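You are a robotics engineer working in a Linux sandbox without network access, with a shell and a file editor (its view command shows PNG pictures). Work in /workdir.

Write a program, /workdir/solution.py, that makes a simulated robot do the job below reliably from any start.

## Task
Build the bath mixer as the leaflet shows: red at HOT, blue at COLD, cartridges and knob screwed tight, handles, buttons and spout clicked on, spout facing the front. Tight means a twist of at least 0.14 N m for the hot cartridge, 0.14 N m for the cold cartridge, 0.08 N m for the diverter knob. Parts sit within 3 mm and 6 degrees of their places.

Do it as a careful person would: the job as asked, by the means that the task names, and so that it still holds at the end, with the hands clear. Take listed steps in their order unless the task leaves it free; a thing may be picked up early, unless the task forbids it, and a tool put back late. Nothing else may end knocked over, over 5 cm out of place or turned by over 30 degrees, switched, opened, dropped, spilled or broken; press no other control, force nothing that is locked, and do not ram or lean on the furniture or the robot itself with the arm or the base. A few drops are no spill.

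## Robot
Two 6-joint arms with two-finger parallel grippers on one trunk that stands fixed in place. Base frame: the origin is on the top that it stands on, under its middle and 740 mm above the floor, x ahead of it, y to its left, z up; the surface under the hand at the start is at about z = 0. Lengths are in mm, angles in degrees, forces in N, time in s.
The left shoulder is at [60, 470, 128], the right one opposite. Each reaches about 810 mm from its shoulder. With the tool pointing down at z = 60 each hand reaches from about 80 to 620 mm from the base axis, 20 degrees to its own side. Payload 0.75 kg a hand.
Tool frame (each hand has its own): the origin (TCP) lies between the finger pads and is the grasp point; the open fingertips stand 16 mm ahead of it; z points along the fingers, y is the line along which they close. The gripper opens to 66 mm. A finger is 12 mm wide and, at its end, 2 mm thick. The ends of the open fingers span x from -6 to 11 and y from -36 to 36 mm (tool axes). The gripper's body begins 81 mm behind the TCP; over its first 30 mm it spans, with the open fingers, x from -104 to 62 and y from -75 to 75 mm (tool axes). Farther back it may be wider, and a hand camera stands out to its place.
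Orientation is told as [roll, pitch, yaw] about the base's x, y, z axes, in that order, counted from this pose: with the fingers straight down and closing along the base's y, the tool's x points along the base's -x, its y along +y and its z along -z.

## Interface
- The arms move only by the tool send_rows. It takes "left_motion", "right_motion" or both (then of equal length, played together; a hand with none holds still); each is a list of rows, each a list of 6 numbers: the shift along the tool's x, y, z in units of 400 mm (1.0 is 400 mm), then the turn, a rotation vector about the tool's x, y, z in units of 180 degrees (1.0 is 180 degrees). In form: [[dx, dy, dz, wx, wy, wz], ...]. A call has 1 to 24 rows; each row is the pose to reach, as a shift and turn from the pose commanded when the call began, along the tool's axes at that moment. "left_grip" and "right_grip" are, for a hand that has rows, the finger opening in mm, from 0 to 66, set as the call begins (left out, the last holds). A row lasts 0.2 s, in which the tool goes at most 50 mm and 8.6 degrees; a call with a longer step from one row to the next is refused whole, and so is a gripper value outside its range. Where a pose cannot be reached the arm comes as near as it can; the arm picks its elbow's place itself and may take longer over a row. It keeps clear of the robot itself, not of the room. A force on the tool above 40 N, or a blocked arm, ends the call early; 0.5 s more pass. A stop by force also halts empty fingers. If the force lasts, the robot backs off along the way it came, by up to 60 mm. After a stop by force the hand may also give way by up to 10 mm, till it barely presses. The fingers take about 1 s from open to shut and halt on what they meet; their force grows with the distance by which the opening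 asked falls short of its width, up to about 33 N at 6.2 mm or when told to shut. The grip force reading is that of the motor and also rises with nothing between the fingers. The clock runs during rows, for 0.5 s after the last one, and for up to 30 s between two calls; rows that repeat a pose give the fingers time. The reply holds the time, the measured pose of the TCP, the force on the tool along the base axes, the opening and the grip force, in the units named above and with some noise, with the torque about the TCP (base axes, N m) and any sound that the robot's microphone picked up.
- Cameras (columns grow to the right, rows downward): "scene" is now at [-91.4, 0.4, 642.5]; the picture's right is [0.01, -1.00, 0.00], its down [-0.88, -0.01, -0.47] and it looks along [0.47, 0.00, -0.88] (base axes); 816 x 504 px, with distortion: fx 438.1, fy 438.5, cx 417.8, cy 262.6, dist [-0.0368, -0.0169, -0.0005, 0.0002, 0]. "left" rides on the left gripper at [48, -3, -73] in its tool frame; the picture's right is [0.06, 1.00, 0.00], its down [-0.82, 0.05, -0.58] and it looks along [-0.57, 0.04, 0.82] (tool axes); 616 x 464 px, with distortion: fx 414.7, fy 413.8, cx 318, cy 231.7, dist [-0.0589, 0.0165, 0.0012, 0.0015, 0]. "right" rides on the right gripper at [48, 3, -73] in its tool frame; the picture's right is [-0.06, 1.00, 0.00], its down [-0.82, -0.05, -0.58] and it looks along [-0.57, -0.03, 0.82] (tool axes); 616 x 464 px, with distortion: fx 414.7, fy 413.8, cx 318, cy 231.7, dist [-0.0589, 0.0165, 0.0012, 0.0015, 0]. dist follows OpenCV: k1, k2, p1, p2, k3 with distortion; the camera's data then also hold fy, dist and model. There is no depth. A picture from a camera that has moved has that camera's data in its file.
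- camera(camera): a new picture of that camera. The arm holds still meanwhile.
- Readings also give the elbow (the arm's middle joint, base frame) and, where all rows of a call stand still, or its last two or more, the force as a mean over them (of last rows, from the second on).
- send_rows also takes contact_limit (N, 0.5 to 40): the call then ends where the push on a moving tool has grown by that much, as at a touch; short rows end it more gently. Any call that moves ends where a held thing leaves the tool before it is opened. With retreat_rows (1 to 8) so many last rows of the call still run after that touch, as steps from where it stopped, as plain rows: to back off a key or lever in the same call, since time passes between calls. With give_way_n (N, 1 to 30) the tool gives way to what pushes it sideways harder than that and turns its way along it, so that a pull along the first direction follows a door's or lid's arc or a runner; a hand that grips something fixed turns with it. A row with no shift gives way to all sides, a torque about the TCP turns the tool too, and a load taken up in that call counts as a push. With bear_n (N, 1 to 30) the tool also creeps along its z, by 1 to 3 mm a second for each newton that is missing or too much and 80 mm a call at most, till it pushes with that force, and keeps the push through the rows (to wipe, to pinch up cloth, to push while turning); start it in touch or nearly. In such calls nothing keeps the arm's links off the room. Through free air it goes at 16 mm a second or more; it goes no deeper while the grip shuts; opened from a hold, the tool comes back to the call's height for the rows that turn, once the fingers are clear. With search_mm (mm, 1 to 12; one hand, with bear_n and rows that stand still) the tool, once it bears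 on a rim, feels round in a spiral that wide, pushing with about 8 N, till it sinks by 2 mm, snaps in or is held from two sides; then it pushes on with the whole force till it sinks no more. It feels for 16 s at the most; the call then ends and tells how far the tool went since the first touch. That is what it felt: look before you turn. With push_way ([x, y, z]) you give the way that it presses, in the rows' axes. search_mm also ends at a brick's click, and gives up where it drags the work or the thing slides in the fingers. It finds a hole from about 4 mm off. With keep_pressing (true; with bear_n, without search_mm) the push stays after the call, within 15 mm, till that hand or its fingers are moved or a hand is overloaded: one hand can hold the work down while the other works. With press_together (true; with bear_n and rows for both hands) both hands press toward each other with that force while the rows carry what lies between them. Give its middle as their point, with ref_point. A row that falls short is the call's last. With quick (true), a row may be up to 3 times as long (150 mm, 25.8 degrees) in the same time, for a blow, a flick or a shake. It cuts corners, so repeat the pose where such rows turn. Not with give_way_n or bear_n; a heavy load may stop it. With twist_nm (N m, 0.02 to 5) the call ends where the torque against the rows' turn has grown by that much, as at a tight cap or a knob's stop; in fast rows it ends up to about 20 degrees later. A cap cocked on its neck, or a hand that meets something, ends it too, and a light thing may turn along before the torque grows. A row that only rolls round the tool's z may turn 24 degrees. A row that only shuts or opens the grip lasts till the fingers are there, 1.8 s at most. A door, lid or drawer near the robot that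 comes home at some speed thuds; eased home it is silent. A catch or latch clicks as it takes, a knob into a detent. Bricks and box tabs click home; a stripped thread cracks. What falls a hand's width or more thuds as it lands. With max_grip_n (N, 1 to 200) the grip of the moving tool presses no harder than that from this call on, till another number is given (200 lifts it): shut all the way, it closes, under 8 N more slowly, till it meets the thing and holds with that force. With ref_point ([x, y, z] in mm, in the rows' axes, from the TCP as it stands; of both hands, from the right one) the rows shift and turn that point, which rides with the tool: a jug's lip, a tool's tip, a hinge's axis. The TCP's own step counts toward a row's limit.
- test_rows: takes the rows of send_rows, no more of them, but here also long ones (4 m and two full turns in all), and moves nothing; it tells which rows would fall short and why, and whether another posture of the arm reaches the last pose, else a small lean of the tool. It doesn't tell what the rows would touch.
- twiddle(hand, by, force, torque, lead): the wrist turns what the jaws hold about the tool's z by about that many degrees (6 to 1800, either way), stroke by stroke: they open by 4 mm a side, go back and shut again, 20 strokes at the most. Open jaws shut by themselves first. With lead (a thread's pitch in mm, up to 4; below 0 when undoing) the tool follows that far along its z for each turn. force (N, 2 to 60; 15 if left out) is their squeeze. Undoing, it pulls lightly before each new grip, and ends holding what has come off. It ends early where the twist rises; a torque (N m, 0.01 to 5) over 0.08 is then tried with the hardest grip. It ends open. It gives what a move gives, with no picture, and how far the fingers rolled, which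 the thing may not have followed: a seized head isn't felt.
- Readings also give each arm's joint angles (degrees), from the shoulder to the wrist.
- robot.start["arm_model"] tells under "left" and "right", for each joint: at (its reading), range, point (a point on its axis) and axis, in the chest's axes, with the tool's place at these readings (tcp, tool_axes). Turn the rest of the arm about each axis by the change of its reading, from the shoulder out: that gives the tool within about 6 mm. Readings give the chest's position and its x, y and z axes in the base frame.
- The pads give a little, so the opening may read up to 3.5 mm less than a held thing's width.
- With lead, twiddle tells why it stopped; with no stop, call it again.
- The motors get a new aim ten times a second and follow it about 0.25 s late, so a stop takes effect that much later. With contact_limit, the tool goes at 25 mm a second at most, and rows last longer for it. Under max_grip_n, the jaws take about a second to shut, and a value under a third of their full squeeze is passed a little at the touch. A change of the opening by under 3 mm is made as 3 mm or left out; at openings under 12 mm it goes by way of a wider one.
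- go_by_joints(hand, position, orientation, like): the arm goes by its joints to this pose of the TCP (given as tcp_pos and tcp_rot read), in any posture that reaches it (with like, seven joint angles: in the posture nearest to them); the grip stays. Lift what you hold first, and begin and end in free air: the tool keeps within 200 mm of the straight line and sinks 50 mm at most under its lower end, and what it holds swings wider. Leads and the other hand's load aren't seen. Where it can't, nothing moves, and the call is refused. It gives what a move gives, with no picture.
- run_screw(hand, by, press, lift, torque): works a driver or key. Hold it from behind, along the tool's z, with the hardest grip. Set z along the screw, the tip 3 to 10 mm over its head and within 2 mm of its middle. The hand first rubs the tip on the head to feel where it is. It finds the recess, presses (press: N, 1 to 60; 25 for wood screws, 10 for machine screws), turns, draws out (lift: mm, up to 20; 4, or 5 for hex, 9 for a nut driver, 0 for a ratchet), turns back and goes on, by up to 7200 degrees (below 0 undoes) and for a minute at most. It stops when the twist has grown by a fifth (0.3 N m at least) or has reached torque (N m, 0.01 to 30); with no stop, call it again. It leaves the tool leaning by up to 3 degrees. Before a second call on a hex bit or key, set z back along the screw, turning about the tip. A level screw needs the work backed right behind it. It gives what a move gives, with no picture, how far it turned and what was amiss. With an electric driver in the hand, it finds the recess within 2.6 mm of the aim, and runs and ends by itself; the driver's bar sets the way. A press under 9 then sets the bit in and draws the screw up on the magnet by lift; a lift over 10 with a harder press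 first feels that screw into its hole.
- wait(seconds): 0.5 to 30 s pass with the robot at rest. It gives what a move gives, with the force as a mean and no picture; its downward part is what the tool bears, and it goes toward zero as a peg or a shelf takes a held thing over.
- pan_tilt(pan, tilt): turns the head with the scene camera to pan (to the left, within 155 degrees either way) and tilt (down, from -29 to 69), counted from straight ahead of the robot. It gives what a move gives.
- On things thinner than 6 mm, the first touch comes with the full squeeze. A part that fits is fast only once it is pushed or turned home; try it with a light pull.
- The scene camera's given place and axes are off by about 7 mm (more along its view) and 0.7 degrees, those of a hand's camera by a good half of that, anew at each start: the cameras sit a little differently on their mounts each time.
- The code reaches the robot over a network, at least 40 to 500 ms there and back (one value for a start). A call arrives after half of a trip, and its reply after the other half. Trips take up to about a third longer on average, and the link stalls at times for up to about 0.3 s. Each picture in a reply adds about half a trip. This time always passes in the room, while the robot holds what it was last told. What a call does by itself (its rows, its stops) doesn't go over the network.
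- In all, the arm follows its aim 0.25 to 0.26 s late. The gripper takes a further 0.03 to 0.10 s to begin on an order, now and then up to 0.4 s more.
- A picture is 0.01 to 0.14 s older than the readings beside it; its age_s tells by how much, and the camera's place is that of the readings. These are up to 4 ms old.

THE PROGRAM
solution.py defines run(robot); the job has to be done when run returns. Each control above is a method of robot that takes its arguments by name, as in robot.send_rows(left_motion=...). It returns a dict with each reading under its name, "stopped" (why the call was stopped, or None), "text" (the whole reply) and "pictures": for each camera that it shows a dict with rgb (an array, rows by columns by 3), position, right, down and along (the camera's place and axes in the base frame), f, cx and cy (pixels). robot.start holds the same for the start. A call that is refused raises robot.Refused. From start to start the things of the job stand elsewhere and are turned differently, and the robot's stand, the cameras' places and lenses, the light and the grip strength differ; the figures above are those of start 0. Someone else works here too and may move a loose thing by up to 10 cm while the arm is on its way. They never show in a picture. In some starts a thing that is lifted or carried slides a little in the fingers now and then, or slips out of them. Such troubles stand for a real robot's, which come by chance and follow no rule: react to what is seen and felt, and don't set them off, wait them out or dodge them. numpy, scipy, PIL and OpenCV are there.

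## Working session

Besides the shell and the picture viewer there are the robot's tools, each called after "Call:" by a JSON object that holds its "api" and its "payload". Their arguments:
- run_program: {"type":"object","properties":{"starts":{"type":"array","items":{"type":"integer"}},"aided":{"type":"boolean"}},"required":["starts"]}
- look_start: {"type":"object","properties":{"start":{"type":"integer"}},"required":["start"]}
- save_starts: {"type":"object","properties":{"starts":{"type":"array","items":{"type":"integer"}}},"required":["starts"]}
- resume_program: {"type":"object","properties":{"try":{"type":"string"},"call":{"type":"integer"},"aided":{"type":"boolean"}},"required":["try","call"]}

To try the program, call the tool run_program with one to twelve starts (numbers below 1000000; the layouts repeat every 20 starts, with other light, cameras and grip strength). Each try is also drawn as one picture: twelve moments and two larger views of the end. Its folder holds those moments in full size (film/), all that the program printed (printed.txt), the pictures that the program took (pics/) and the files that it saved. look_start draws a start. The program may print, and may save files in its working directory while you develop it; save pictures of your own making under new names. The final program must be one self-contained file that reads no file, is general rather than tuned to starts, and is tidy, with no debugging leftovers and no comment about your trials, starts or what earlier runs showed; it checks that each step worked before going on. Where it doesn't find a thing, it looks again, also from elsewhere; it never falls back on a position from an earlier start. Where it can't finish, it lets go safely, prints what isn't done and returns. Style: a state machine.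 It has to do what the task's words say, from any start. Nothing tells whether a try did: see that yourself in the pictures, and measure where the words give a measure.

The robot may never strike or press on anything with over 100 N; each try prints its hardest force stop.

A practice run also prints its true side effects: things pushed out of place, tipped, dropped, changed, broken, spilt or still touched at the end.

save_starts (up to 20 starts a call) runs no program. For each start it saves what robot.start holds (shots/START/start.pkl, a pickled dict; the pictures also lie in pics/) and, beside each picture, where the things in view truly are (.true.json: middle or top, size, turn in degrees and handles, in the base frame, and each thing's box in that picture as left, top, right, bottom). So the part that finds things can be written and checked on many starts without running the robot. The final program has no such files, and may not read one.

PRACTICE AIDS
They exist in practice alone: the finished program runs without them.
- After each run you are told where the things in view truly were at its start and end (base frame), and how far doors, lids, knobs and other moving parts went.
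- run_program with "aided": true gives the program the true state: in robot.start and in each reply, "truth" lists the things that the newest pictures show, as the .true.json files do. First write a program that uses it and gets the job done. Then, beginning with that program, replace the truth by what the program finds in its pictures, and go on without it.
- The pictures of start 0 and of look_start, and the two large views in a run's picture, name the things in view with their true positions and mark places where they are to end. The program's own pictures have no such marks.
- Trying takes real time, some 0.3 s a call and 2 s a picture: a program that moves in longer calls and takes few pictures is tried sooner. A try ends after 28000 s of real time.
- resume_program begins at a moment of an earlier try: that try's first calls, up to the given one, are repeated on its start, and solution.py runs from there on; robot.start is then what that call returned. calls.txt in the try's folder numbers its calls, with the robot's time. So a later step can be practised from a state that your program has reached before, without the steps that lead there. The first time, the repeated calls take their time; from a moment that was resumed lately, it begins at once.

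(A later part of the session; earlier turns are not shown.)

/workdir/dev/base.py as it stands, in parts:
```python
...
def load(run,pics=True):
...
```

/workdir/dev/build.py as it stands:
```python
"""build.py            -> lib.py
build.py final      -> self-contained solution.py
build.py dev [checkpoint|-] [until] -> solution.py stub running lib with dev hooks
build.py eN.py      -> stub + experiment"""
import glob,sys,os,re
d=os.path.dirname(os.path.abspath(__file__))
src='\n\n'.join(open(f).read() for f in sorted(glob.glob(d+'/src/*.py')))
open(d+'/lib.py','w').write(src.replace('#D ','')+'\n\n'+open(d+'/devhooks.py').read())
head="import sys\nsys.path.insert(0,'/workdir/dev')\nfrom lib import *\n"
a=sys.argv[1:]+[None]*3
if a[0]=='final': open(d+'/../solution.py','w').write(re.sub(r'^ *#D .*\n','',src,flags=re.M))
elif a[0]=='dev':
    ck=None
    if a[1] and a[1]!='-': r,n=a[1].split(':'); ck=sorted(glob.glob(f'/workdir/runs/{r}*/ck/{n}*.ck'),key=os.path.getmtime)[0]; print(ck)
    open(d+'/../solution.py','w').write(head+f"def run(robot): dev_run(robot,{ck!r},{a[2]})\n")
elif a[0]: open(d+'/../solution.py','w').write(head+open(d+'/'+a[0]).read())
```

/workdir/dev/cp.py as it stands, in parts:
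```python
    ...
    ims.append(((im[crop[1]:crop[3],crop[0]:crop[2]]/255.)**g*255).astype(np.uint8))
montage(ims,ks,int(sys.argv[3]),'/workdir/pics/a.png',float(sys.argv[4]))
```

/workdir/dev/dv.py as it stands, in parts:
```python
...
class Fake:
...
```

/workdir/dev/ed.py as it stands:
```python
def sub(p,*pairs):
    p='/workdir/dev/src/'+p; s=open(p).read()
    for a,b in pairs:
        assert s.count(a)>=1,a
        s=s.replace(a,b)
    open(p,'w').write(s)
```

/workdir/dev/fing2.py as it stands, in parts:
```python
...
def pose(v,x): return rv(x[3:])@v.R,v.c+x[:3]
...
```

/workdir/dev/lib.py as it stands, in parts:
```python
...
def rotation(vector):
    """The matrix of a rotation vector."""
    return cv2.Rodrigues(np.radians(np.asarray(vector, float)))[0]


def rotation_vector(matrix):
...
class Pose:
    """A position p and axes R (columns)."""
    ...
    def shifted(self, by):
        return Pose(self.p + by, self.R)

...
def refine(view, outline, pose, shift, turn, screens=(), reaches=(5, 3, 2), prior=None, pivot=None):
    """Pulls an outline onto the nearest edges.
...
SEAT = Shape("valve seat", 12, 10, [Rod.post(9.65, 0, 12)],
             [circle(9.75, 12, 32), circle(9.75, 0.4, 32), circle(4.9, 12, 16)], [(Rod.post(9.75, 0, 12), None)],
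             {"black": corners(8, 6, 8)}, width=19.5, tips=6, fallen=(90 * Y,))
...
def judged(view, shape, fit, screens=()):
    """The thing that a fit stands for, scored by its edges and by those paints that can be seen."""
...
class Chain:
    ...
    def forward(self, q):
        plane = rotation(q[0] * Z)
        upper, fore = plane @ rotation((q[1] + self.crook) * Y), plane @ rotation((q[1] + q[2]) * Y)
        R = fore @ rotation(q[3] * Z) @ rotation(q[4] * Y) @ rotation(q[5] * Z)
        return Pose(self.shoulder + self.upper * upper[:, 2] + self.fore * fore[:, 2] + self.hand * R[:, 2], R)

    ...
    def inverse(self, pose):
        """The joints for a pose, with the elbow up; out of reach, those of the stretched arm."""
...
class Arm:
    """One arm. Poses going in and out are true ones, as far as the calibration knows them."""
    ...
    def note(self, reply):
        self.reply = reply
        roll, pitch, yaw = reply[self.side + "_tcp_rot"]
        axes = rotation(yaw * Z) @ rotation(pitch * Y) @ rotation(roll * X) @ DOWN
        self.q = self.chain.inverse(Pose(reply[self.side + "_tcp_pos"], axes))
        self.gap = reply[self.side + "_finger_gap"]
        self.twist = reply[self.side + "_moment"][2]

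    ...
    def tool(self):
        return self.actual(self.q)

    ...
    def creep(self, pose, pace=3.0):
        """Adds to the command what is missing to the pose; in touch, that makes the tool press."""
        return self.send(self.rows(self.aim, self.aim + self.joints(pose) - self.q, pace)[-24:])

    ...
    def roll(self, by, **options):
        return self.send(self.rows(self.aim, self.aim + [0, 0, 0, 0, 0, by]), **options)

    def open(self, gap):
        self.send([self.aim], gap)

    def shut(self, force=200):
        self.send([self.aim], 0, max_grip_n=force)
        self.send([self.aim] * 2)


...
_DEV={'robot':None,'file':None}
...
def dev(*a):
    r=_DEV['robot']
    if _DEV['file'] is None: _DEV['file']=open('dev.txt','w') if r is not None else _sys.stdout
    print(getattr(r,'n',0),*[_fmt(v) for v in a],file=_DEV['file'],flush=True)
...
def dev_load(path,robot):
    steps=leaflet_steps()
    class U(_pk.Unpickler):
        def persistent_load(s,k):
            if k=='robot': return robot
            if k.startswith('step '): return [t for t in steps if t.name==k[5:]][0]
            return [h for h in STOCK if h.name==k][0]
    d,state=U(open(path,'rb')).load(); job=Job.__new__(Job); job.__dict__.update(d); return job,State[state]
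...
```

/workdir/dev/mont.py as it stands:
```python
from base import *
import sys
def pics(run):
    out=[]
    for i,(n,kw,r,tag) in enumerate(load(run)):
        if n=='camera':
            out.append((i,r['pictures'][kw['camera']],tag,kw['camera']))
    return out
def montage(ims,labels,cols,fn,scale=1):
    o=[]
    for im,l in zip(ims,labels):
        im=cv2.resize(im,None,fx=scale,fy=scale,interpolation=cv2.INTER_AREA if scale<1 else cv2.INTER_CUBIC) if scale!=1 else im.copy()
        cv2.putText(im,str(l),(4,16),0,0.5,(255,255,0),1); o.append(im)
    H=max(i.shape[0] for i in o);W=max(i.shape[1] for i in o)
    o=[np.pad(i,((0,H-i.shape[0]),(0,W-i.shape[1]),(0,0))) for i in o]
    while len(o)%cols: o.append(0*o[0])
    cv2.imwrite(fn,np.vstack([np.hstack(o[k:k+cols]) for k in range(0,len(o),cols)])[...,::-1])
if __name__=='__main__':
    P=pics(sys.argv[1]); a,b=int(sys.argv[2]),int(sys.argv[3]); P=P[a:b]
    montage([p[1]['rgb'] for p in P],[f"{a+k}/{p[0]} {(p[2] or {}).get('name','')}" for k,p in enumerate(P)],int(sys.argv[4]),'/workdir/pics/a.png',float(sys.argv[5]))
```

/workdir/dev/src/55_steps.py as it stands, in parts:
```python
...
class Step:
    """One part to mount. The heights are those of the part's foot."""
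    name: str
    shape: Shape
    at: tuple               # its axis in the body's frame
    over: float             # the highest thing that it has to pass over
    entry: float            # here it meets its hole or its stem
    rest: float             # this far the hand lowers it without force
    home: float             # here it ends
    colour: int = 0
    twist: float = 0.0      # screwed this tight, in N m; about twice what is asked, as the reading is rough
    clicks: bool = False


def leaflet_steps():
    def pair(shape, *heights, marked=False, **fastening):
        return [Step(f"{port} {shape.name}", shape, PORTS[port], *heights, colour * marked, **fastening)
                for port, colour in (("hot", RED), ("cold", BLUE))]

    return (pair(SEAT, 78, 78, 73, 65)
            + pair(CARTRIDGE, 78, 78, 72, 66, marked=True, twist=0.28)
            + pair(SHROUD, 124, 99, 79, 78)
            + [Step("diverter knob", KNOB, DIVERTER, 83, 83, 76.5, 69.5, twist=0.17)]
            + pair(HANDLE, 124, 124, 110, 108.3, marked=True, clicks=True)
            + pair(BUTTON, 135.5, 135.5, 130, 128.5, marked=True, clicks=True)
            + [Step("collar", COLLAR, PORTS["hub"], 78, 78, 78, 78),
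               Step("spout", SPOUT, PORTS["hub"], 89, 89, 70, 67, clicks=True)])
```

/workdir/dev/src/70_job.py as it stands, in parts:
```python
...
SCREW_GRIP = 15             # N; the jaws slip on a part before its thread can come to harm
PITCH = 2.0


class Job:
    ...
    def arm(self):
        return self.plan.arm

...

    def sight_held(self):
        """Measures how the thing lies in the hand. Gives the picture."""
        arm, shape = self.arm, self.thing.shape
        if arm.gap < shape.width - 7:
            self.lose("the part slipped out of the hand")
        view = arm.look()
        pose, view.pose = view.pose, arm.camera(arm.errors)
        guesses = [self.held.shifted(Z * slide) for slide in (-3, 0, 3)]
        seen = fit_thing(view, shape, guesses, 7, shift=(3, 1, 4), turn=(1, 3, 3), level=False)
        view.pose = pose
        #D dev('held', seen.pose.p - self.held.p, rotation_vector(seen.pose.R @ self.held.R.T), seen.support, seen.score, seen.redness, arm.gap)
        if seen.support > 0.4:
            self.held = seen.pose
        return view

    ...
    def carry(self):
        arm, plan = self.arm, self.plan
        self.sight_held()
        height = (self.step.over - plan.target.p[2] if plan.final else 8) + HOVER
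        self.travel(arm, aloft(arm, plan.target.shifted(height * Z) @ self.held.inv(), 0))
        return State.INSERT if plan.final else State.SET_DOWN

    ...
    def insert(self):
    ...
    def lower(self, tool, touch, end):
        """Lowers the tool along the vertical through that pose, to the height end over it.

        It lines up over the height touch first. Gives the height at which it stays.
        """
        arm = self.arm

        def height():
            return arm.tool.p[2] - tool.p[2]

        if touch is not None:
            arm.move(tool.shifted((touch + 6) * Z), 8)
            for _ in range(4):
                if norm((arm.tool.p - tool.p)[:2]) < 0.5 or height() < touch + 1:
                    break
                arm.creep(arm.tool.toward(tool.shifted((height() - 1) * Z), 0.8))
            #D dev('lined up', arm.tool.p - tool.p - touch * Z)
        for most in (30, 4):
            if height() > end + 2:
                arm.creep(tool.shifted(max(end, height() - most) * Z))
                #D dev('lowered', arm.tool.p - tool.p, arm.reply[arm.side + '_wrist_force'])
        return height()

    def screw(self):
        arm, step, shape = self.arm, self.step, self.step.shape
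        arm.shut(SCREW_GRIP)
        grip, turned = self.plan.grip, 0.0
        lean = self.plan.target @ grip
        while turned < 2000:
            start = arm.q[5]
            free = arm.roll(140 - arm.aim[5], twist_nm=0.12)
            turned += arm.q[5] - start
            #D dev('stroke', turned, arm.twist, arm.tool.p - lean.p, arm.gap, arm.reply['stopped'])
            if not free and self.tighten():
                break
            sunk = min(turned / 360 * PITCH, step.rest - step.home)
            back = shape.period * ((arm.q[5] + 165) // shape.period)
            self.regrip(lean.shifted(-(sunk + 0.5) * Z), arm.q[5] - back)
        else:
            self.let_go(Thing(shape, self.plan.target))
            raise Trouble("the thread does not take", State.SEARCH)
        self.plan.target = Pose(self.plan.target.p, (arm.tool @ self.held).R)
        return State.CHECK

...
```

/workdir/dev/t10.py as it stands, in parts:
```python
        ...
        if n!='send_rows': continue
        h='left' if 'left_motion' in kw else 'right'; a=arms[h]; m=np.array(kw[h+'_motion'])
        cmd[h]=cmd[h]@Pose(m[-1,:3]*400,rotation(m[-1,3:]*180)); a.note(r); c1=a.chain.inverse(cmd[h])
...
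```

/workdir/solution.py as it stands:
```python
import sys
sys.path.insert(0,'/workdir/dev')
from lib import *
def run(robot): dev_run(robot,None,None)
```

```bash
cd /workdir/runs/020_start13; cut -c1-200 dev.txt | head -220; cat ../../dev/base.py
```

```text
0 -- SURVEY  t 0.00
6 head [326.7 -37.1 -10.3] -0.23 0.66 550
6 table [326.7 -37.1 -0.0] blo72(357,247) blo39(358,-304) col89(168,-318) kno89(239,-264) shr85(173,-102) but83(355,172) sea81(236,261) but78(356,217) sea73(433,105) shr71(454,250) han69(168,314) han6
6 -- CALIBRATE  t 16.8
9 calibrate [-0.1 -15.3 0.2] 0.90 523
11 calibrate [-1.2 -1.4 -0.2] 0.85 501
16 calibrate [-7.8 -9.6 -0.0] 0.80 370
18 calibrate [1.0 -0.6 0.5] 0.77 520
18 -- SURVEY  t 57.4
22 head [326.6 -37.1 -10.2] -0.25 0.65 550
22 table [326.7 -37.1 -0.0] blo71(357,247) blo39(358,-304) col89(168,-318) shr85(173,-102) but83(355,172) but83(356,217) kno82(238,-263) sea80(236,261) shr73(454,250) sea72(433,105) han69(168,315) han
22 -- CHOOSE  t 66.5
22 plan hot valve seat left True 12.6 [236.1 260.6 -0.2] [314.6 53.0 73.0] [-54.1 1.0 132.3 2.7 46.0 -6.9] [-61.2 31.2 70.2 2.6 77.8 6.3] 0.00
22 -- APPROACH hot valve seat t 66.5
26 seen [-2.7 -0.9 0.8] 0.01 0.96 0.57 0.00
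26 plan hot valve seat left True 12.6 [233.4 259.7 0.6] [314.6 53.0 73.0] [-54.8 0.8 132.4 2.7 46.1 7.4] [-61.2 31.2 70.2 2.6 77.8 1.3] 0.00
26 -- GRASP hot valve seat t 84.9
28 seen [-0.0 0.0 0.1] 0.00 0.91 0.89 0.00
30 at grasp [-0.4 0.5 -0.2]
33 -- CARRY hot valve seat t 93.5
34 held [0.0 -0.0 0.2] [-0.1 0.2 0.0] 0.89 0.89 0.00 18.4
37 -- INSERT hot valve seat t 100.2
38 held [-0.0 0.0 0.6] [0.0 3.2 -0.0] 0.68 0.68 0.00 18.4
38 body [-0.2 -0.0 0.8] 0.02 0.89 186
39 lined up [0.5 1.4 -1.9]
40 lowered [0.0 1.1 1.2] [6.9 -15.4 0.0]
41 lowered [0.1 1.0 0.9] [4.1 -7.4 -0.4]
41 -- CHECK hot valve seat t 103.6
45 body [-0.2 0.0 0.5] 0.04 0.89 230
45 check [-1.5 2.5 5.9] 0.40 0.40 0.40 0.00
45 PRINT hot valve seat: mounted
45 -- CHOOSE hot valve seat t 106.5
45 plan cold valve seat left False 1.53 [433.0 105.3 -0.0] [190.0 -20.0 0.0] [-46.6 41.2 67.0 2.7 71.2 -59.4] [-77.3 40.3 68.7 2.6 70.4 -0.0] 0.00
45 -- APPROACH cold valve seat t 106.5
50 seen [-2.4 -0.9 1.3] -0.01 0.97 0.84 0.00
50 plan cold valve seat left False 1.53 [430.6 104.4 1.3] [190.0 -20.0 0.0] [-46.9 40.9 67.3 2.7 71.1 -59.7] [-77.3 40.3 68.7 2.6 70.4 -0.0] 0.00
50 -- GRASP cold valve seat t 118.0
54 seen [-0.2 0.1 -0.8] 0.00 0.96 0.93 0.00
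57 at grasp [0.1 -0.2 0.7]
60 -- CARRY cold valve seat t 132.7
61 held [-0.5 0.0 0.2] [-0.1 0.3 0.0] 0.80 0.80 0.00 18.5
64 -- SET_DOWN cold valve seat t 143.3
65 held [-0.0 0.0 0.1] [-0.1 0.4 0.0] 0.83 0.83 0.00 18.5
66 lined up [0.3 0.2 5.3]
67 lowered [0.4 -1.1 0.6] [1.6 -8.5 11.6]
68 lowered [0.5 -1.2 0.6] [-1.0 5.6 9.5]
71 -- CHOOSE cold valve seat t 150.0
71 plan cold valve seat right True 12.6 [190.5 -21.4 0.0] [313.8 -127.0 73.0] [74.1 27.7 91.2 0.4 60.7 -1.1] [53.0 14.9 96.1 0.4 68.5 8.0] 0.00
71 -- APPROACH cold valve seat t 150.0
79 seen [1.0 -0.1 -0.7] 0.00 0.96 0.52 0.00
79 plan cold valve seat right True 12.6 [191.5 -21.6 -0.7] [313.8 -127.0 73.0] [74.0 27.7 91.2 0.4 60.6 -1.2] [53.0 14.9 96.1 0.4 68.5 8.0] 0.00
79 -- GRASP cold valve seat t 174.5
81 seen [-0.3 -0.5 0.4] -0.00 0.88 0.82 0.00
83 at grasp [0.0 -0.8 -0.0]
86 -- CARRY cold valve seat t 183.3
87 held [-0.1 -0.0 0.2] [0.1 -0.1 0.0] 0.72 0.72 0.00 18.4
90 -- INSERT cold valve seat t 188.4
91 held [0.1 -0.1 0.6] [-0.1 3.5 0.0] 0.54 0.54 0.00 18.4
91 body [-0.2 -0.6 -0.3] -0.03 0.86 161
93 held [0.0 -0.0 0.1] [-0.1 0.4 0.1] 0.54 0.54 0.00 18.4
93 body [-0.0 -0.6 -0.2] -0.01 0.83 150
94 lined up [-0.1 0.2 5.7]
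95 lowered [0.4 1.2 5.4] [2.7 4.9 2.8]
96 lowered [-0.5 0.0 2.5] [3.0 2.8 2.7]
96 seek
97 reply t 210.9 [-3.1 -1.9 10.1] 18.4 the right tool went since the first touch: [-0.4, -2.0, 0.1]
97 -- CHECK cold valve seat t 210.9
101 body [-0.2 -0.5 -0.1] -0.04 0.79 194
101 check [-2.4 -1.9 5.2] -0.41 0.31 0.31 0.00
101 PRINT cold valve seat: mounted
101 -- CHOOSE cold valve seat t 215.1
101 plan hot cartridge left True 1.92 [360.6 323.5 6.3] [314.6 53.0 72.0] [-29.9 6.1 120.1 2.8 53.1 -24.5] [-61.2 29.9 69.7 2.6 79.7 -28.7] 0.00
101 -- APPROACH hot cartridge t 215.1
108 seen [-4.2 -2.3 -0.0] 1.43 0.80 0.80 0.25
108 plan hot cartridge left True 1.98 [356.4 321.2 6.3] [314.6 53.0 72.0] [-30.5 5.7 120.7 2.7 52.9 -26.5] [-61.2 29.9 69.7 2.6 79.7 -28.7] 0.00
108 -- GRASP hot cartridge t 233.3
110 seen [-0.1 -0.0 0.5] -0.10 0.74 0.74 0.25
117 at grasp [-0.6 0.2 -1.0]
120 -- CARRY hot cartridge t 245.4
121 held [0.4 0.0 0.1] [-0.1 0.4 0.3] 0.91 0.90 0.34 23.0
124 -- INSERT hot cartridge t 251.0
125 held [0.2 0.0 -0.3] [-0.1 -0.0 0.1] 0.84 0.84 0.38 23.0
125 body [-0.4 -0.1 1.0] 0.11 0.82 142
126 lined up [-0.4 0.2 5.0]
127 lowered [0.8 -0.5 3.2] [6.3 -12.1 4.3]
128 lowered [0.2 0.6 -0.3] [4.9 -10.1 1.1]
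128 -- SCREW hot cartridge t 254.9
131 stroke 168.0 0.04 [-1.2 0.8 0.1] 23.2 None
139 stroke 467.8 0.02 [0.4 0.0 -3.8] 23.2 None
147 stroke 767.8 -0.02 [-0.3 0.5 -5.4] 23.2 None
152 stroke 1066.7 0.20 [-0.8 0.6 -4.9] 23.2 None
157 stroke 1073.5 -0.27 [0.2 0.8 -5.1] 23.6 stopped in row 2 (left hand): the torque grew by the amount asked; the commanded pose is now the measured one
158 tighten -153.8 0.11 23.4
159 tighten -151.7 0.24 23.4
160 tighten -148.9 0.26 23.4
161 tighten -146.1 0.37 23.6
161 -- CHECK hot cartridge t 310.4
165 body [-0.5 -1.1 0.5] -0.02 0.78 148
165 check [0.0 0.2 0.1] -0.25 0.77 0.77 0.29
165 PRINT hot cartridge: mounted
165 -- CHOOSE hot cartridge t 313.9
165 plan cold cartridge left False 2.22 [358.5 267.5 6.0] [190.0 -20.0 0.0] [-37.8 10.7 113.6 2.7 55.0 24.0] [-77.3 38.5 68.9 2.6 71.9 15.0] 0.00
165 -- APPROACH cold cartridge t 313.9
169 seen [-3.1 -0.8 0.1] -2.29 0.67 0.67 -0.04
169 plan cold cartridge left False 2.20 [355.4 266.7 6.1] [190.0 -20.0 0.0] [-38.1 10.4 114.1 2.7 54.8 25.9] [-77.3 38.5 68.9 2.6 71.9 15.0] 0.00
169 -- GRASP cold cartridge t 323.4
171 seen [-0.5 0.4 0.6] 0.47 0.78 0.78 -0.05
174 at grasp [-0.1 -0.3 0.7]
177 -- CARRY cold cartridge t 332.9
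178 held [-0.3 0.1 0.1] [0.0 0.1 0.3] 0.84 0.84 -0.27 23.0
181 -- SET_DOWN cold cartridge t 340.1
182 held [0.1 0.0 -0.0] [-0.0 0.2 0.1] 0.90 0.90 -0.29 23.0
184 lined up [0.5 1.4 1.0]
185 lowered [1.4 0.2 1.1] [-0.3 -1.0 9.6]
186 lowered [1.6 -0.9 1.1] [-0.1 -2.4 10.8]
189 -- CHOOSE cold cartridge t 347.7
189 plan cold cartridge right True 1.05 [191.7 -21.0 0.0] [313.8 -127.0 72.0] [74.0 25.9 91.0 0.4 62.7 -16.2] [53.1 13.4 95.5 0.4 70.6 -16.9] 0.00
189 -- APPROACH cold cartridge t 347.7
196 seen [1.0 0.3 -0.4] -0.18 0.80 0.80 -0.26
196 plan cold cartridge right True 1.05 [192.8 -20.7 -0.4] [313.8 -127.0 72.0] [73.9 26.0 90.9 0.4 62.7 -16.2] [53.1 13.4 95.5 0.4 70.6 -16.9] 0.00
196 -- GRASP cold cartridge t 369.9
198 seen [-0.0 0.0 0.3] 0.19 0.76 0.76 -0.23
207 at grasp [-0.5 0.4 0.7]
210 -- CARRY cold cartridge t 383.9
211 held [0.4 -0.0 0.2] [0.1 0.4 -0.1] 0.87 0.87 -0.33 23.0
214 -- INSERT cold cartridge t 388.6
215 held [0.2 -0.1 -0.3] [0.1 0.0 0.4] 0.89 0.89 -0.36 23.0
215 body [-0.0 -0.3 -0.0] -0.03 0.74 233
217 lined up [0.2 -0.1 8.0]
218 lowered [0.9 0.2 3.2] [0.8 -0.5 15.5]
219 lowered [0.7 -0.1 3.0] [-2.9 -2.6 16.4]
219 seek
220 reply t 401.4 [1.6 2.3 3.4] 23.0 the right tool went since the first touch: [-0.5, 0.0, -3.7] | stopped in row 3 (right hand): it sank and bears again, or is held from two sides; the commanded pos
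220 -- SCREW cold cartridge t 401.4
223 stroke 156.5 0.02 [0.2 -2.0 -0.8] 23.2 None
231 stroke 456.5 0.05 [-0.0 -1.2 -3.8] 23.2 None
237 stroke 756.9 0.07 [0.1 -0.5 -6.5] 23.4 None
245 stroke 1056.3 0.12 [-0.1 -0.8 -4.0] 23.2 None
251 stroke 1079.1 -0.16 [2.9 0.3 -4.0] 23.8 stopped in row 3 (right hand): the torque grew by the amount asked; the commanded pose is now the measured one
252 tighten -137.3 0.11 23.4
253 tighten -135.1 0.28 23.4
253 -- CHECK cold cartridge t 458.3
257 body [0.5 0.2 -0.5] 0.08 0.81 234
257 check [-0.0 -0.0 0.5] -19.9 0.79 0.79 -0.28
257 PRINT cold cartridge: mounted
257 -- CHOOSE cold cartridge t 462.7
257 plan hot shroud left True 0.31 [454.3 250.3 0.0] [314.6 53.0 79.0] [-32.2 26.9 91.2 2.8 61.1 0.0] [-61.1 30.8 68.7 2.6 79.8 -8.6] 0.00
257 -- APPROACH hot shroud t 462.7
264 seen [-3.0 -1.0 -0.8] 0.01 0.85 0.78 0.00
264 plan hot shroud left True 0.31 [451.3 249.4 -0.7] [314.6 53.0 79.0] [-32.4 26.7 91.7 2.7 60.9 -0.2] [-61.1 30.8 68.7 2.6 79.8 -8.6] 0.00
264 -- GRASP hot shroud t 481.2
266 seen [-0.5 -0.4 0.8] 0.04 0.87 0.46 0.00
268 at grasp [0.2 -0.6 1.0]
271 -- CARRY hot shroud t 488.5
272 held [0.4 0.1 -0.2] [-0.1 0.9 0.0] 0.90 0.63 0.00 40.3
275 -- INSERT hot shroud t 494.9
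276 held [-0.0 0.0 0.1] [-0.2 0.1 0.0] 0.78 0.57 0.00 40.3
276 body [-0.1 -0.2 0.7] 0.03 0.77 173
278 lined up [0.2 -0.4 5.1]
279 lowered [0.1 -0.2 13.5] [9.1 -14.8 0.1]
280 lowered [0.5 -0.7 5.8] [4.3 -7.1 2.7]
281 lowered [-0.1 1.4 5.5] [-5.6 10.5 -3.7]
283 PRINT hot shroud: the part stopped 5 mm short
283 -- INSERT hot shroud t 504.5
284 held [0.0 -0.0 -0.1] [0.0 0.0 0.0] 0.80 0.57 0.00 40.1
284 body [0.1 0.2 0.4] 0.03 0.80 182
289 lined up [1.9 -1.7 5.2]
290 lowered [-0.1 -0.1 12.2] [2.6 -5.5 3.0]
291 lowered [-0.1 0.2 3.6] [0.8 -2.2 4.0]
292 lowered [0.5 -0.5 -0.9] [0.0 -1.0 4.2]
292 -- CHECK hot shroud t 514.1
296 body [0.1 0.0 0.2] 0.03 0.83 206
296 check [0.7 0.2 -0.0] 0.00 0.72 0.55 0.00
296 PRINT hot shroud: mounted
296 -- CHOOSE hot shroud t 517.2
296 plan cold shroud right True 0.23 [173.1 -101.8 -0.3] [313.8 -127.0 79.0] [73.3 14.1 112.2 0.4 53.2 -1.1] [53.1 14.2 94.8 0.4 70.5 -1.9] 0.00
296 -- APPROACH cold shroud t 517.2
304 seen [0.1 -0.2 -0.9] 0.07 0.89 0.89 0.00
304 plan cold shroud right True 0.23 [173.2 -102.0 -1.2] [313.8 -127.0 79.0] [73.2 14.2 112.3 0.4 53.2 -1.2] [53.1 14.2 94.8 0.4 70.5 -1.9] 0.00
304 -- GRASP cold shroud t 540.2
306 seen [-0.2 -0.7 0.7] -0.00 0.81 0.78 0.00
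309 at grasp [0.3 -0.0 1.2]
312 -- CARRY cold shroud t 548.1
313 held [-0.1 0.1 -0.1] [-0.1 0.8 0.0] 0.79 0.72 0.00 40.9
316 -- INSERT cold shroud t 553.9
317 held [-0.0 0.0 0.1] [-0.0 -0.0 0.0] 0.85 0.46 0.00 40.9
317 body [0.4 -0.0 0.1] 0.03 0.70 188
319 lined up [-1.2 -1.1 0.8]
320 lowered [1.0 0.4 15.6] [-1.1 0.0 4.9]
321 lowered [0.5 -0.3 11.2] [1.8 1.7 4.0]
322 lowered [0.6 -0.3 -0.4] [0.0 0.6 3.7]
322 -- CHECK cold shroud t 560.6
326 body [-0.0 0.1 -0.5] -0.05 0.77 223
326 check [0.5 -1.1 -0.2] 0.06 0.73 0.47 0.00
326 PRINT cold shroud: mounted
326 -- CHOOSE cold shroud t 563.8
326 plan diverter knob right True 1.68 [238.4 -263.5 0.0] [369.2 -37.2 76.5] [48.3 -4.9 136.5 0.2 47.9 -69.2] [54.2 34.3 62.0 0.4 83.2 -30.8] 0.00
326 -- APPROACH diverter knob t 563.8
331 seen [2.7 -4.2 0.4] -3.1 1.00 1.00 0.00
331 plan diverter knob right True 1.42 [241.1 -267.6 0.4] [369.2 -37.2 76.5] [47.1 -5.2 136.7 0.3 47.9 22.6] [54.2 34.3 62.0 0.4 83.2 -20.8] 0.00
331 -- GRASP diverter knob t 570.7
333 seen [-1.8 0.4 -0.9] -0.31 0.96 0.84 0.00
335 at grasp [-0.5 -0.0 0.5]
338 -- CARRY diverter knob t 580.8
339 held [0.2 -0.2 0.5] [0.3 -0.3 0.2] 0.89 0.35 0.00 25.9
342 -- INSERT diverter knob t 588.7
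343 held [0.1 0.0 -0.2] [-0.0 0.1 -0.3] 0.83 0.62 0.00 25.9
343 body [0.9 0.4 1.1] 0.06 0.87 137
345 lined up [-0.0 -0.7 -2.5]
346 lowered [0.1 -0.8 0.1] [11.2 16.0 0.7]
346 -- SCREW diverter knob t 591.9
349 stroke 159.3 -0.01 [-0.1 0.1 -0.2] 26.3 None
354 stroke 459.3 -0.01 [-0.5 0.1 0.5] 26.3 None
362 stroke 759.0 0.00 [-0.7 1.4 -1.5] 26.3 None
370 stroke 1059.0 0.00 [-0.5 0.9 -3.2] 26.3 None
376 stroke 1359.0 0.03 [-0.3 -1.1 -10.4] 26.3 None
382 stroke 1659.6 0.02 [-0.7 1.3 -7.2] 26.3 None
388 stroke 1959.9 0.00 [-0.7 -0.6 -11.0] 26.3 None
396 stroke 2259.8 0.02 [-0.6 -2.3 -12.5] 26.3 None
404 PRINT diverter knob: the thread does not take
import numpy as np, pickle, time, cv2
from scipy.spatial.transform import Rotation as Rot
R0=np.diag([-1.,1,-1])
def rot(rpy): return Rot.from_euler('xyz',rpy,degrees=True).as_matrix()@R0
def rpy_of(R): return Rot.from_matrix(R@R0).as_euler('xyz',degrees=True)
def rv(w): return Rot.from_rotvec(np.asarray(w,float),degrees=True).as_matrix()
def rvec(R): return Rot.from_matrix(R).as_rotvec(degrees=True)
class Log:
    """robot proxy that logs every call"""
    def __init__(s,robot):
        s.r=robot; s.start=robot.start; s.Refused=robot.Refused; s.f=open('log.pkl','wb'); s.tag=None; s.n=0
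        s.put('start',{},robot.start)
    def put(s,name,kw,r):
        r=dict(r)
        if r.get('pictures'):
            r['pictures']={c:{**p,'rgb':cv2.imencode('.png',p['rgb'])[1].tobytes()} for c,p in r['pictures'].items()}
        pickle.dump((name,kw,r,s.tag),s.f); s.f.flush()
    def __getattr__(s,name):
        def f(**kw):
            r=getattr(s.r,name)(**kw); s.n+=1; s.put(name,kw,r); return r
        return f
def load(run,pics=True):
    out=[]
    with open(run+'/log.pkl','rb') as f:
        while True:
            try: e=pickle.load(f)
            except EOFError: break
            if pics:
                for p in (e[2].get('pictures') or {}).values(): p['rgb']=cv2.imdecode(np.frombuffer(p['rgb'],np.uint8),1)
            out.append(e)
    return out
class Simple:
    def __init__(s,robot):
        s.r=Log(robot); st=s.last=robot.start
        s.cmd={h:(np.array(st[h+'_tcp_pos']),R0.copy()) for h in('left','right')}
    def move(s,h,p,R,grip=None,step=30,hold=0,say=True,**extra):
        p0,Ra=s.cmd[h]; Rb=rot(R) if np.ndim(R)==1 else R
        d=Ra.T@(np.array(p)-p0); w=rvec(Ra.T@Rb)
        n=int(max(1,np.linalg.norm(d)/step+1,np.linalg.norm(w)/8+1))
        if n+hold>24:
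            s.move(h,(p0+np.array(p))/2,Ra@rv(w/2),grip,step,0,False); return s.move(h,p,Rb,grip,step,hold,say,**extra)
        rows=[[float(v) for v in np.r_[d*(i+1)/n/400,w*(i+1)/n/180]] for i in range(n)]
        rows+=[rows[-1]]*hold
        kw={h+'_motion':rows,**extra}
        if grip is not None: kw[h+'_grip']=grip
        s.r.tag=dict(h=h,p=np.array(p,float),R=Rb)
        r=s.last=s.r.send_rows(**kw)
        s.cmd[h]=(np.array(p,float),Rb)
        if say: print(h[0],np.round(p,1),'err',np.round(np.array(r[h+'_tcp_pos'])-p,1),np.round(rvec(rot(r[h+'_tcp_rot'])@Rb.T),1),'F',r[h+'_wrist_force'],r[h+'_moment'],r['stopped'] or '',r['time_s'])
        return r
class Kin:
    """PoE kinematics from arm_model; q has 6 entries (dummy joint dropped), degrees"""
    IDX=[0,1,3,4,5,6]
    def __init__(s,start,h):
        m=start['arm_model'][h]; c=np.array(start['chest position']); s.c=c=np.array([0,0,128.])
        s.at=np.array(m['at'])[s.IDX]; s.pt=np.array(m['point'])[s.IDX]+c
        s.ax=np.array(m['axis'])[s.IDX]; s.ax/=np.linalg.norm(s.ax,axis=1)[:,None]
        s.rng=np.array(m['range'])[s.IDX]
        s.p=np.array(m['tcp'])+c; s.R=Rot.from_matrix(np.array(m['tool_axes']).T).as_matrix()
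    def fk(s,q,jac=False):
        R=np.eye(3); t=np.zeros(3); A=[];P=[]
        for a,p,d in zip(s.ax,s.pt,q-s.at):
            A.append(R@a); P.append(R@p+t)
            Q=rv(a*d); t=t+R@(p-Q@p); R=R@Q
        p=R@s.p+t
        if jac:
            A=np.array(A);P=np.array(P)
            return p,R@s.R,np.vstack([np.cross(A,p-P).T*np.pi/180,A.T]),P
        return p,R@s.R
    def ik(s,p,R,q):
        q=np.array(q,float)
        for _ in range(30):
            a,B,J,_=s.fk(q,True); e=np.r_[p-a,rvec(R@B.T)]
            if np.abs(e).max()<1e-4: break
            q+=np.clip(np.linalg.solve(J.T@J+1e-4*np.eye(6),J.T@e),-15,15)
        return q
def qof(r,h): return np.array(r[h+'_joint angles'])[Kin.IDX]
def pose_of(r,h): return np.array(r[h+'_tcp_pos']),rot(r[h+'_tcp_rot'])
np.set_printoptions(suppress=True,linewidth=200,precision=2)
```

```bash
cd /workdir/dev; cat > /tmp/e.py <<'EOF'
import sys; sys.path.insert(0,'/workdir/dev')
from ed import sub
sub('55_steps.py',
("    clicks: bool = False\n","    pitch: float = 0.0\n    clicks: bool = False\n"),
("pair(SEAT, 78, 78, 73, 65)","pair(SEAT, 78, 78, 74.5, 53)"),
("twist=0.28)","twist=0.28, pitch=2)"),
("twist=0.17)","twist=0.17, pitch=1)"))
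sub('70_job.py',
("PITCH = 2.0\n",""),
("while turned < 2000:","while turned < (step.rest - step.home) / step.pitch * 360 + 900:"),
("turned / 360 * PITCH","turned / 360 * step.pitch"),
("""        for most in (30, 4):
            if height() > end + 2:
                arm.creep(tool.shifted(max(end, height() - most) * Z))
                #D dev('lowered', arm.tool.p - tool.p, arm.reply[arm.side + '_wrist_force'])
        return height()
""","""        push = 0.0
        while height() > end + 1.5 and push < 9:
            before, down = height(), min(height() - end, 9 - push + 2)
            arm.creep(tool.shifted((before - down) * Z))
            push = max(push + down - (before - height()), 0)
            #D dev('lowered', arm.tool.p - tool.p, push, arm.reply[arm.side + '_wrist_force'])
        return height()
"""),
("""        if seen.support > 0.4:
            self.held = seen.pose
""","""        before = judged(view, shape, refine(view, shape.outline, self.held, 0.3, 0.3, reaches=(2,)))
        view.pose = pose
        #D dev('held', seen.pose.p - self.held.p, rotation_vector(seen.pose.R @ self.held.R.T), seen.support, before.support, seen.score, seen.redness, arm.gap)
        if seen.support > max(0.4, before.support + margin):
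            self.held = seen.pose
"""),
("""        view.pose = pose
        #D dev('held', seen.pose.p - self.held.p, rotation_vector(seen.pose.R @ self.held.R.T), seen.support, seen.score, seen.redness, arm.gap)
""",""),
("def sight_held(self):","def sight_held(self, margin=0.1):"),
("""        arm, plan = self.arm, self.plan
        self.sight_held()""","""        arm, plan = self.arm, self.plan
        self.sight_held(-0.05)"""),
)
EOF
python3 /tmp/e.py && python3 build.py dev 020:342
```

```text
/workdir/runs/020_start13/ck/342_INSERT.ck
```

Call:
{"api": "resume_program", "payload": {"try": "020_start13", "call": 342}}

```text
start 13: the program ran to its end; ended at 882 s after 147 calls; force stops 0; side effects: none; picture: runs/021_start13/film.png
truly, at the start (base frame, mm): valve seat middle [227.0, 246.0, 6.0], turned -45.0 degrees; valve shroud middle [444.0, 236.0, 14.0], turned 11.0 degrees; valve seat middle [425.0, 92.0, 6.0], turned -111.0 degrees; valve shroud middle [167.0, -115.0, 14.0], turned -171.0 degrees; spout collar middle [164.0, -334.0, 6.0], turned 10.0 degrees; hot cartridge middle [350.0, 308.0, 35.0], turned -91.0 degrees; hot cross handle middle [159.0, 299.0, 14.0], turned 4.0 degrees; hot index button middle [347.0, 203.0, 20.0], turned -91.0 degrees; cold cartridge middle [348.0, 253.0, 35.0], turned -91.0 degrees; cold cross handle middle [185.0, 96.0, 14.0], turned -105.0 degrees; cold index button middle [346.0, 158.0, 20.0], turned -91.0 degrees; bath spout middle [352.0, -318.0, 62.0], turned -98.0 degrees; diverter knob middle [236.0, -279.0, 15.0], turned -111.0 degrees; bath mixer body middle [320.0, -50.0, 42.0], turned -90.0 degrees; mixer leaflet middle [560.0, -154.0, 133.0], turned -86.0 degrees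; spout block middle [354.0, -319.0, 36.0], turned -98.0 degrees
truly, at the end (base frame, mm): 
diverter knob: mounted
hot handle: 32 is not a number from 1 to 30
hot handle: the part is not where it was
hot handle: the part is not where it was
hot handle: the part is not where it was
hot handle: the part is not where it was
hot handle: the part is not in sight
hot handle: the part is not under the hand
hot handle: the part is not where it was
hot handle: the part is not in sight
Not done: hot handle, cold handle, hot button, cold button, collar, spout
```

```bash
cd /workdir/runs/021_start13; cut -c1-260 dev.txt | head -70
```

```text
342 -- INSERT diverter knob t 588.7
343 held [0.2 0.0 -0.2] [-0.1 0.2 -0.3] 0.86 0.86 0.48 0.00 25.9
343 body [1.0 0.5 1.5] 0.08 0.85 135
346 lined up [1.1 -1.4 -0.6]
347 lowered [1.5 -1.0 3.6] 4.6 [10.6 12.6 5.6]
348 lowered [1.5 -1.0 3.6] 9.2 [-1.5 -1.8 2.1]
348 seek
349 reply t 600.8 [8.4 10.3 6.0] 25.9 the right tool went since the first touch: [-2.6, -1.3, -6.6] | stopped in row 3 (right hand): it sank and bears again, or is held from two sides; the commanded pose is now t
349 -- SCREW diverter knob t 600.8
352 stroke 161.3 0.07 [-0.9 0.1 -3.4] 26.3 None
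360 stroke 461.8 0.03 [-0.6 -0.6 -3.7] 26.3 None
368 stroke 761.7 0.01 [-0.6 -1.3 -3.0] 26.3 None
375 stroke 1062.1 0.01 [-0.6 -1.1 -5.3] 26.3 None
382 stroke 1362.0 -0.02 [-0.7 1.2 -3.1] 26.3 None
388 stroke 1662.4 0.06 [-0.8 1.0 -3.6] 26.3 None
395 stroke 1962.8 0.01 [-0.9 0.2 -2.4] 26.3 None
402 stroke 2166.9 -0.13 [-2.7 -1.1 -6.1] 26.8 stopped in row 12 (right hand): the torque grew by the amount asked; the commanded pose is now the measured one
403 tighten 44.8 0.11 26.8
404 tighten 47.4 0.12 26.6
405 tighten 50.6 0.13 26.5
406 tighten 53.2 0.14 26.5
407 tighten 56.0 0.17 26.5
407 -- CHECK diverter knob t 700.5
411 body [-0.2 0.1 0.2] 0.02 0.63 75
411 check [-0.7 0.1 0.4] 7.2 0.94 0.94 0.00
411 PRINT diverter knob: mounted
411 -- CHOOSE diverter knob t 704.1
411 plan hot handle left True 5.1 [167.7 314.6 0.2] [314.6 53.0 110.0] [-60.6 -14.5 147.8 2.7 46.0 -16.7] [-61.1 30.0 64.0 2.6 85.3 -13.6] 0.00
411 -- APPROACH hot handle t 704.1
418 seen [-2.8 -1.4 0.7] -0.35 0.64 0.64 0.05
418 plan hot handle left True 5.2 [164.9 313.1 0.9] [314.6 53.0 110.0] [-61.5 -14.7 147.8 2.7 46.2 -17.2] [-61.1 30.0 64.0 2.6 85.3 -13.6] 0.00
418 -- GRASP hot handle t 724.3
420 seen [-0.0 0.2 0.7] 0.15 0.72 0.72 0.20
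424 at grasp [0.4 0.6 0.2]
427 -- CARRY hot handle t 733.1
428 held [0.5 -0.0 0.1] [-0.1 0.8 0.6] 0.80 0.73 0.73 0.22 23.2
431 -- INSERT hot handle t 740.9
432 held [0.2 -0.1 0.1] [0.1 0.5 0.5] 0.82 0.77 0.75 0.27 23.0
432 body [1.0 0.1 -1.4] 0.01 0.73 221
434 lined up [0.2 -0.1 2.8]
435 lowered [-1.1 -0.5 9.8] 3.8 [7.0 -12.9 4.1]
436 lowered [-0.8 -0.5 6.8] 4.6 [3.0 -5.7 -1.2]
437 lowered [-1.3 -0.4 3.1] 4.1 [2.8 -6.4 3.1]
438 lowered [-0.9 -0.1 2.6] 7.6 [1.2 -4.8 3.9]
439 lowered [-1.0 -0.3 2.4] 10.9 [-2.6 2.1 7.8]
439 -- PRESS hot handle t 749.2
440 reply t 766.4 [-6.4 9.1 7.8] 23.0 the left tool went since the first touch: [0.0, 0.0, 0.0]
440 PRINT hot handle: 32 is not a number from 1 to 30
440 -- CHOOSE hot handle t 766.4
440 plan hot handle left True 5.2 [164.9 313.4 1.6] [314.6 53.0 110.0] [-61.4 -14.8 147.7 2.7 46.4 -17.3] [-61.1 30.0 64.0 2.6 85.3 -13.6] 0.00
440 -- APPROACH hot handle t 766.4
445 seen [9.5 -20.7 3.0] -9.6 0.19 0.10 0.08
445 PRINT hot handle: the part is not where it was
445 -- SEARCH hot handle t 775.5
449 head [326.5 -37.2 -10.2] -0.27 0.63 699
449 table [326.7 -37.1 -0.0] blo84(355,248) blo38(357,-305) col92(168,-318) but84(354,172) but76(355,218) han66(193,109) spo54(399,-314) han37(128,228) MISSING
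449 -- CHOOSE hot handle t 784.9
449 plan hot handle left True 5.2 [128.4 227.6 0.2] [314.6 53.0 110.0] [-78.2 -2.3 134.8 2.6 46.9 23.6] [-61.1 30.0 64.0 2.6 85.3 -13.6] 0.00
449 -- APPROACH hot handle t 784.9
453 seen [-0.7 1.6 7.3] 10.3 0.42 0.36 0.00
453 PRINT hot handle: the part is not where it was
453 -- SEARCH hot handle t 800.5
457 head [326.3 -37.2 -10.0] -0.27 0.62 699
457 table [326.7 -37.1 -0.0] blo84(355,248) blo35(357,-304) col91(168,-318) but81(355,218) but78(354,172) han66(193,109) spo52(399,-314) han39(128,227) MISSING
457 -- CHOOSE hot handle t 810.7
457 plan hot handle left True 5.2 [128.3 227.3 0.2] [314.6 53.0 110.0] [-78.2 -2.2 134.7 2.6 46.9 22.4] [-61.1 30.0 64.0 2.6 85.3 -13.6] 0.00
457 -- APPROACH hot handle t 810.7
461 seen [-0.5 1.7 7.3] 10.9 0.42 0.34 0.00
461 PRINT hot handle: the part is not where it was
461 -- CHOOSE hot handle t 826.1
```

```bash
cd /workdir/dev; cat > t21.py <<'EOF'
from dv import *
import sys
run='/workdir/runs/020_start13'
L=load(run); st=L[0][2]; arms={h:Arm(Fake(st),h) for h in('left','right')}
def jac(ch,q):
    p=ch.forward(q); J=[]
    for k in range(6):
        d=np.zeros(6); d[k]=0.01; r=ch.forward(q+d)
        J.append(np.r_[(r.p-p.p)/1000,np.radians(rotation_vector(r.R@p.R.T))]/np.radians(0.01))
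    return np.array(J).T
D={h:[] for h in arms}
cmd={h:arms[h].chain.forward(arms[h].q) for h in arms}
for n,kw,r,tag in L[1:]:
    if n!='send_rows': continue
    h='left' if 'left_motion' in kw else 'right'; a=arms[h]; a.note(r)
    row=np.array(kw[h+'_motion'][-1]); cmd[h]=cmd[h]@Pose(row[:3]*400,rotation(row[3:]*180))
    if r['stopped'] or 'bear_n' in kw: cmd[h]=a.chain.forward(a.q); continue
    tau=jac(a.chain,a.q).T@np.r_[r[h+'_wrist_force'],r[h+'_moment']]
    D[h].append(np.r_[a.chain.inverse(cmd[h])-a.q,tau])
import matplotlib; matplotlib.use('Agg'); import matplotlib.pyplot as P
f,ax=P.subplots(2,6,figsize=(16,6))
for i,h in enumerate(D):
    d=np.array(D[h])
    for j in range(6):
        ax[i,j].plot(d[:,j],d[:,6+j],'.'); print(h,j,np.polyfit(d[:,j],d[:,6+j],1))
P.tight_layout(); P.savefig('/workdir/pics/a.png',dpi=80)
EOF
python3 t21.py
```

```text
Traceback (most recent call last):
  File "/workdir/dev/t21.py", line 20, in <module>
    import matplotlib; matplotlib.use('Agg'); import matplotlib.pyplot as P
    ^^^^^^^^^^^^^^^^^
ModuleNotFoundError: No module named 'matplotlib'
```

```bash
cd /workdir/dev; python3 - <<'EOF'
s=open('t21.py').read()
s=s[:s.index('import matplotlib')]+'''
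for h in D:
    d=np.array(D[h]); print(h,len(d))
    for j in range(6):
        c=np.polyfit(d[:,j],d[:,6+j],1); print(j,'Nm/deg %.3f off %.2f'%tuple(c),'res %.2f'%np.std(np.polyval(c,d[:,j])-d[:,6+j]),'range dq',np.percentile(d[:,j],[2,50,98]),'tau',np.percentile(d[:,6+j],[2,50,98]))
'''
open('t21.py','w').write(s)
EOF
python3 t21.py
```

```text
left 161
0 Nm/deg -0.015 off -0.03 res 0.27 range dq [-1.19 -0.03  0.39] tau [-0.52 -0.05  0.52]
1 Nm/deg -0.478 off -0.01 res 1.50 range dq [-1.58 -0.13  1.52] tau [-4.1   0.06  2.95]
2 Nm/deg -0.433 off -0.28 res 2.58 range dq [-2.85  0.09  1.59] tau [-4.54 -0.92  4.13]
3 Nm/deg -0.067 off -0.01 res 0.13 range dq [-0.64  0.02  1.27] tau [-0.27 -0.    0.27]
4 Nm/deg -0.369 off -0.20 res 1.74 range dq [-1.09 -0.16  0.96] tau [-3.44 -0.17  3.15]
5 Nm/deg -0.023 off 0.00 res 0.05 range dq [-0.65  0.24  2.7 ] tau [-0.2  -0.    0.06]
right 246
0 Nm/deg -0.021 off 0.00 res 0.25 range dq [-1.86 -0.25  0.67] tau [-0.52  0.    0.54]
1 Nm/deg -0.440 off -0.19 res 1.35 range dq [-2.82 -0.52  0.92] tau [-2.19 -0.    2.63]
2 Nm/deg -0.304 off -0.27 res 2.40 range dq [-1.63  0.06  2.2 ] tau [-4.51 -0.77  4.01]
3 Nm/deg -0.072 off -0.00 res 0.14 range dq [-0.85 -0.06  0.77] tau [-0.25  0.01  0.31]
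4 Nm/deg -0.690 off -0.35 res 1.73 range dq [-1.19 -0.33  0.49] tau [-3.67 -0.06  3.52]
5 Nm/deg -0.010 off 0.00 res 0.04 range dq [-0.5   0.77  2.17] tau [-0.1  -0.    0.05]
```

```bash
cd /workdir/dev; ls ../runs/021_start13/ck | head -20 | tr '\n' ' '; cat > e22.py <<'EOF'
def run(robot):
    from base import Log
    import lib
    robot=lib._DEV['robot']=Log(robot)
    job,state=dev_load('/workdir/runs/021_start13/ck/407_CHECK.ck',robot)
    arm=job.arm
    for f in (15,24,200):
        arm.shut(f)
        out=[]
        for k in range(12):
            arm.roll(3); out.append('%.0f:%.2f/%.1f'%(arm.q[5],arm.twist,arm.gap))
            if 'heard' in arm.reply['text']: out.append([l for l in arm.reply['text'].split('\n') if 'heard' in l][0])
        print(f,arm.reply['right_gripper_force'],*out)
    print(arm.reply['text'])
EOF
python3 build.py e22.py
```

```text
342_INSERT.ck 349_SCREW.ck 407_CHECK.ck 411_APPROACH.ck 411_CHOOSE.ck 418_GRASP.ck 427_CARRY.ck 431_INSERT.ck 439_PRESS.ck 440_APPROACH.ck 440_CHOOSE.ck 445_SEARCH.ck 449_APPROACH.ck 449_CHOOSE.ck 453_SEARCH.ck 457_APPROACH.ck 457_CHOOSE.ck 461_APPROACH.ck 461_CHOOSE.ck 464_APPROACH.ck 
```

Call:
{"api": "resume_program", "payload": {"try": "021_start13", "call": 407}}

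```text
start 13: the program ran to its end; ended at 740 s after 42 calls; force stops 0; side effects: wj knob is still touched; picture: runs/022_start13/film.png
truly, at the start (base frame, mm): valve seat middle [227.0, 246.0, 6.0], turned -45.0 degrees; valve shroud middle [444.0, 236.0, 14.0], turned 11.0 degrees; valve seat middle [425.0, 92.0, 6.0], turned -111.0 degrees; valve shroud middle [167.0, -115.0, 14.0], turned -171.0 degrees; spout collar middle [164.0, -334.0, 6.0], turned 10.0 degrees; hot cartridge middle [350.0, 308.0, 35.0], turned -91.0 degrees; hot cross handle middle [159.0, 299.0, 14.0], turned 4.0 degrees; hot index button middle [347.0, 203.0, 20.0], turned -91.0 degrees; cold cartridge middle [348.0, 253.0, 35.0], turned -91.0 degrees; cold cross handle middle [185.0, 96.0, 14.0], turned -105.0 degrees; cold index button middle [346.0, 158.0, 20.0], turned -91.0 degrees; bath spout middle [352.0, -318.0, 62.0], turned -98.0 degrees; diverter knob middle [236.0, -279.0, 15.0], turned -111.0 degrees; bath mixer body middle [320.0, -50.0, 42.0], turned -90.0 degrees; mixer leaflet middle [560.0, -154.0, 133.0], turned -86.0 degrees; spout block middle [354.0, -319.0, 36.0], turned -98.0 degrees
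truly, at the end (base frame, mm): valve shroud middle [309.0, 38.0, 92.0], turned -9.0 degrees; valve shroud middle [307.0, -143.0, 92.0], turned 168.0 degrees; spout collar middle [164.0, -334.0, 6.0], turned 10.0 degrees; hot cartridge middle [308.0, 38.0, 95.0], turned -120.0 degrees; hot cross handle middle [159.0, 299.0, 14.0], turned 4.0 degrees; hot index button middle [346.0, 204.0, 20.0], turned -91.0 degrees; cold cartridge middle [306.0, -142.0, 95.0], turned -140.0 degrees; cold cross handle middle [185.0, 96.0, 14.0], turned -105.0 degrees; cold index button middle [345.0, 159.0, 20.0], turned -91.0 degrees; bath spout middle [352.0, -318.0, 62.0], turned -98.0 degrees; diverter knob middle [362.0, -53.0, 85.0], turned -23.0 degrees; bath mixer body middle [320.0, -52.0, 42.0], turned -91.0 degrees; mixer leaflet middle [560.0, -154.0, 133.0], turned -86.0 degrees; cartridge block middle [346.0, 234.0, 9.0], turned -91.0 degrees; spout block middle [354.0, -319.0, 36.0], turned -98.0 degrees
15 14.8 59:0.19/26.5 62:0.15/26.3 65:0.17/26.3 68:0.28/26.5 71:0.27/26.3 73:0.32/26.3 78:0.08/25.9 81:0.13/25.6 84:0.11/25.0 87:0.18/24.8 89:0.16/24.5 93:0.01/24.1
24 14.2 94:0.47/24.1 98:0.17/23.0 101:0.24/22.3 104:0.21/21.6 107:0.26/21.1 110:0.32/20.5 114:0.15/18.9 116:0.17/17.8 119:0.21/16.7 122:0.28/15.8 126:0.12/9.4 129:0.11/6.5
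200 23.5 132:0.02/0.0 135:0.00/0.0 138:0.06/0.0 141:-0.03/0.0 144:-0.06/0.0 147:0.05/0.0 150:0.00/0.0 153:0.03/0.0 156:0.03/0.0 159:0.03/0.0 162:0.01/0.0 165:0.06/0.0
time_s: 739.6
left_tcp_pos: [137.3, 646.8, 232.8]
left_tcp_rot: [1.7, 0.7, 57.9]
left_wrist_force: [-0.7, 0.1, 0.0]
left_moment: [0.0, 0.05, 0.0]
left_finger_gap: 56.2
left_gripper_force: 0.1
left_joint angles: [-64.5, -31.2, 0.0, 118.0, -1.8, 93.8, -6.8]
left_elbow: [14.9, 375.0, 415.1]
right_tcp_pos: [351.4, -36.8, 106.6]
right_tcp_rot: [-0.4, 1.5, -109.0]
right_wrist_force: [-4.2, -4.4, -3.0]
right_moment: [0.23, -0.24, 0.06]
right_finger_gap: 0.0
right_gripper_force: 23.5
right_joint angles: [55.8, 34.7, 0.0, 62.0, 0.8, 82.0, 164.6]
right_elbow: [184.1, -287.9, 341.0]
right joints allow a turn about the tool's z of: [10.0, -340.0]
chest position: [-0.0, 0.0, 127.8]
chest axes: [[1.0, 0.0, 0.0], [0.0, 1.0, 0.0], [0.0, 0.0, 1.0]]
head pan, tilt: [0.0, 57.9]
```

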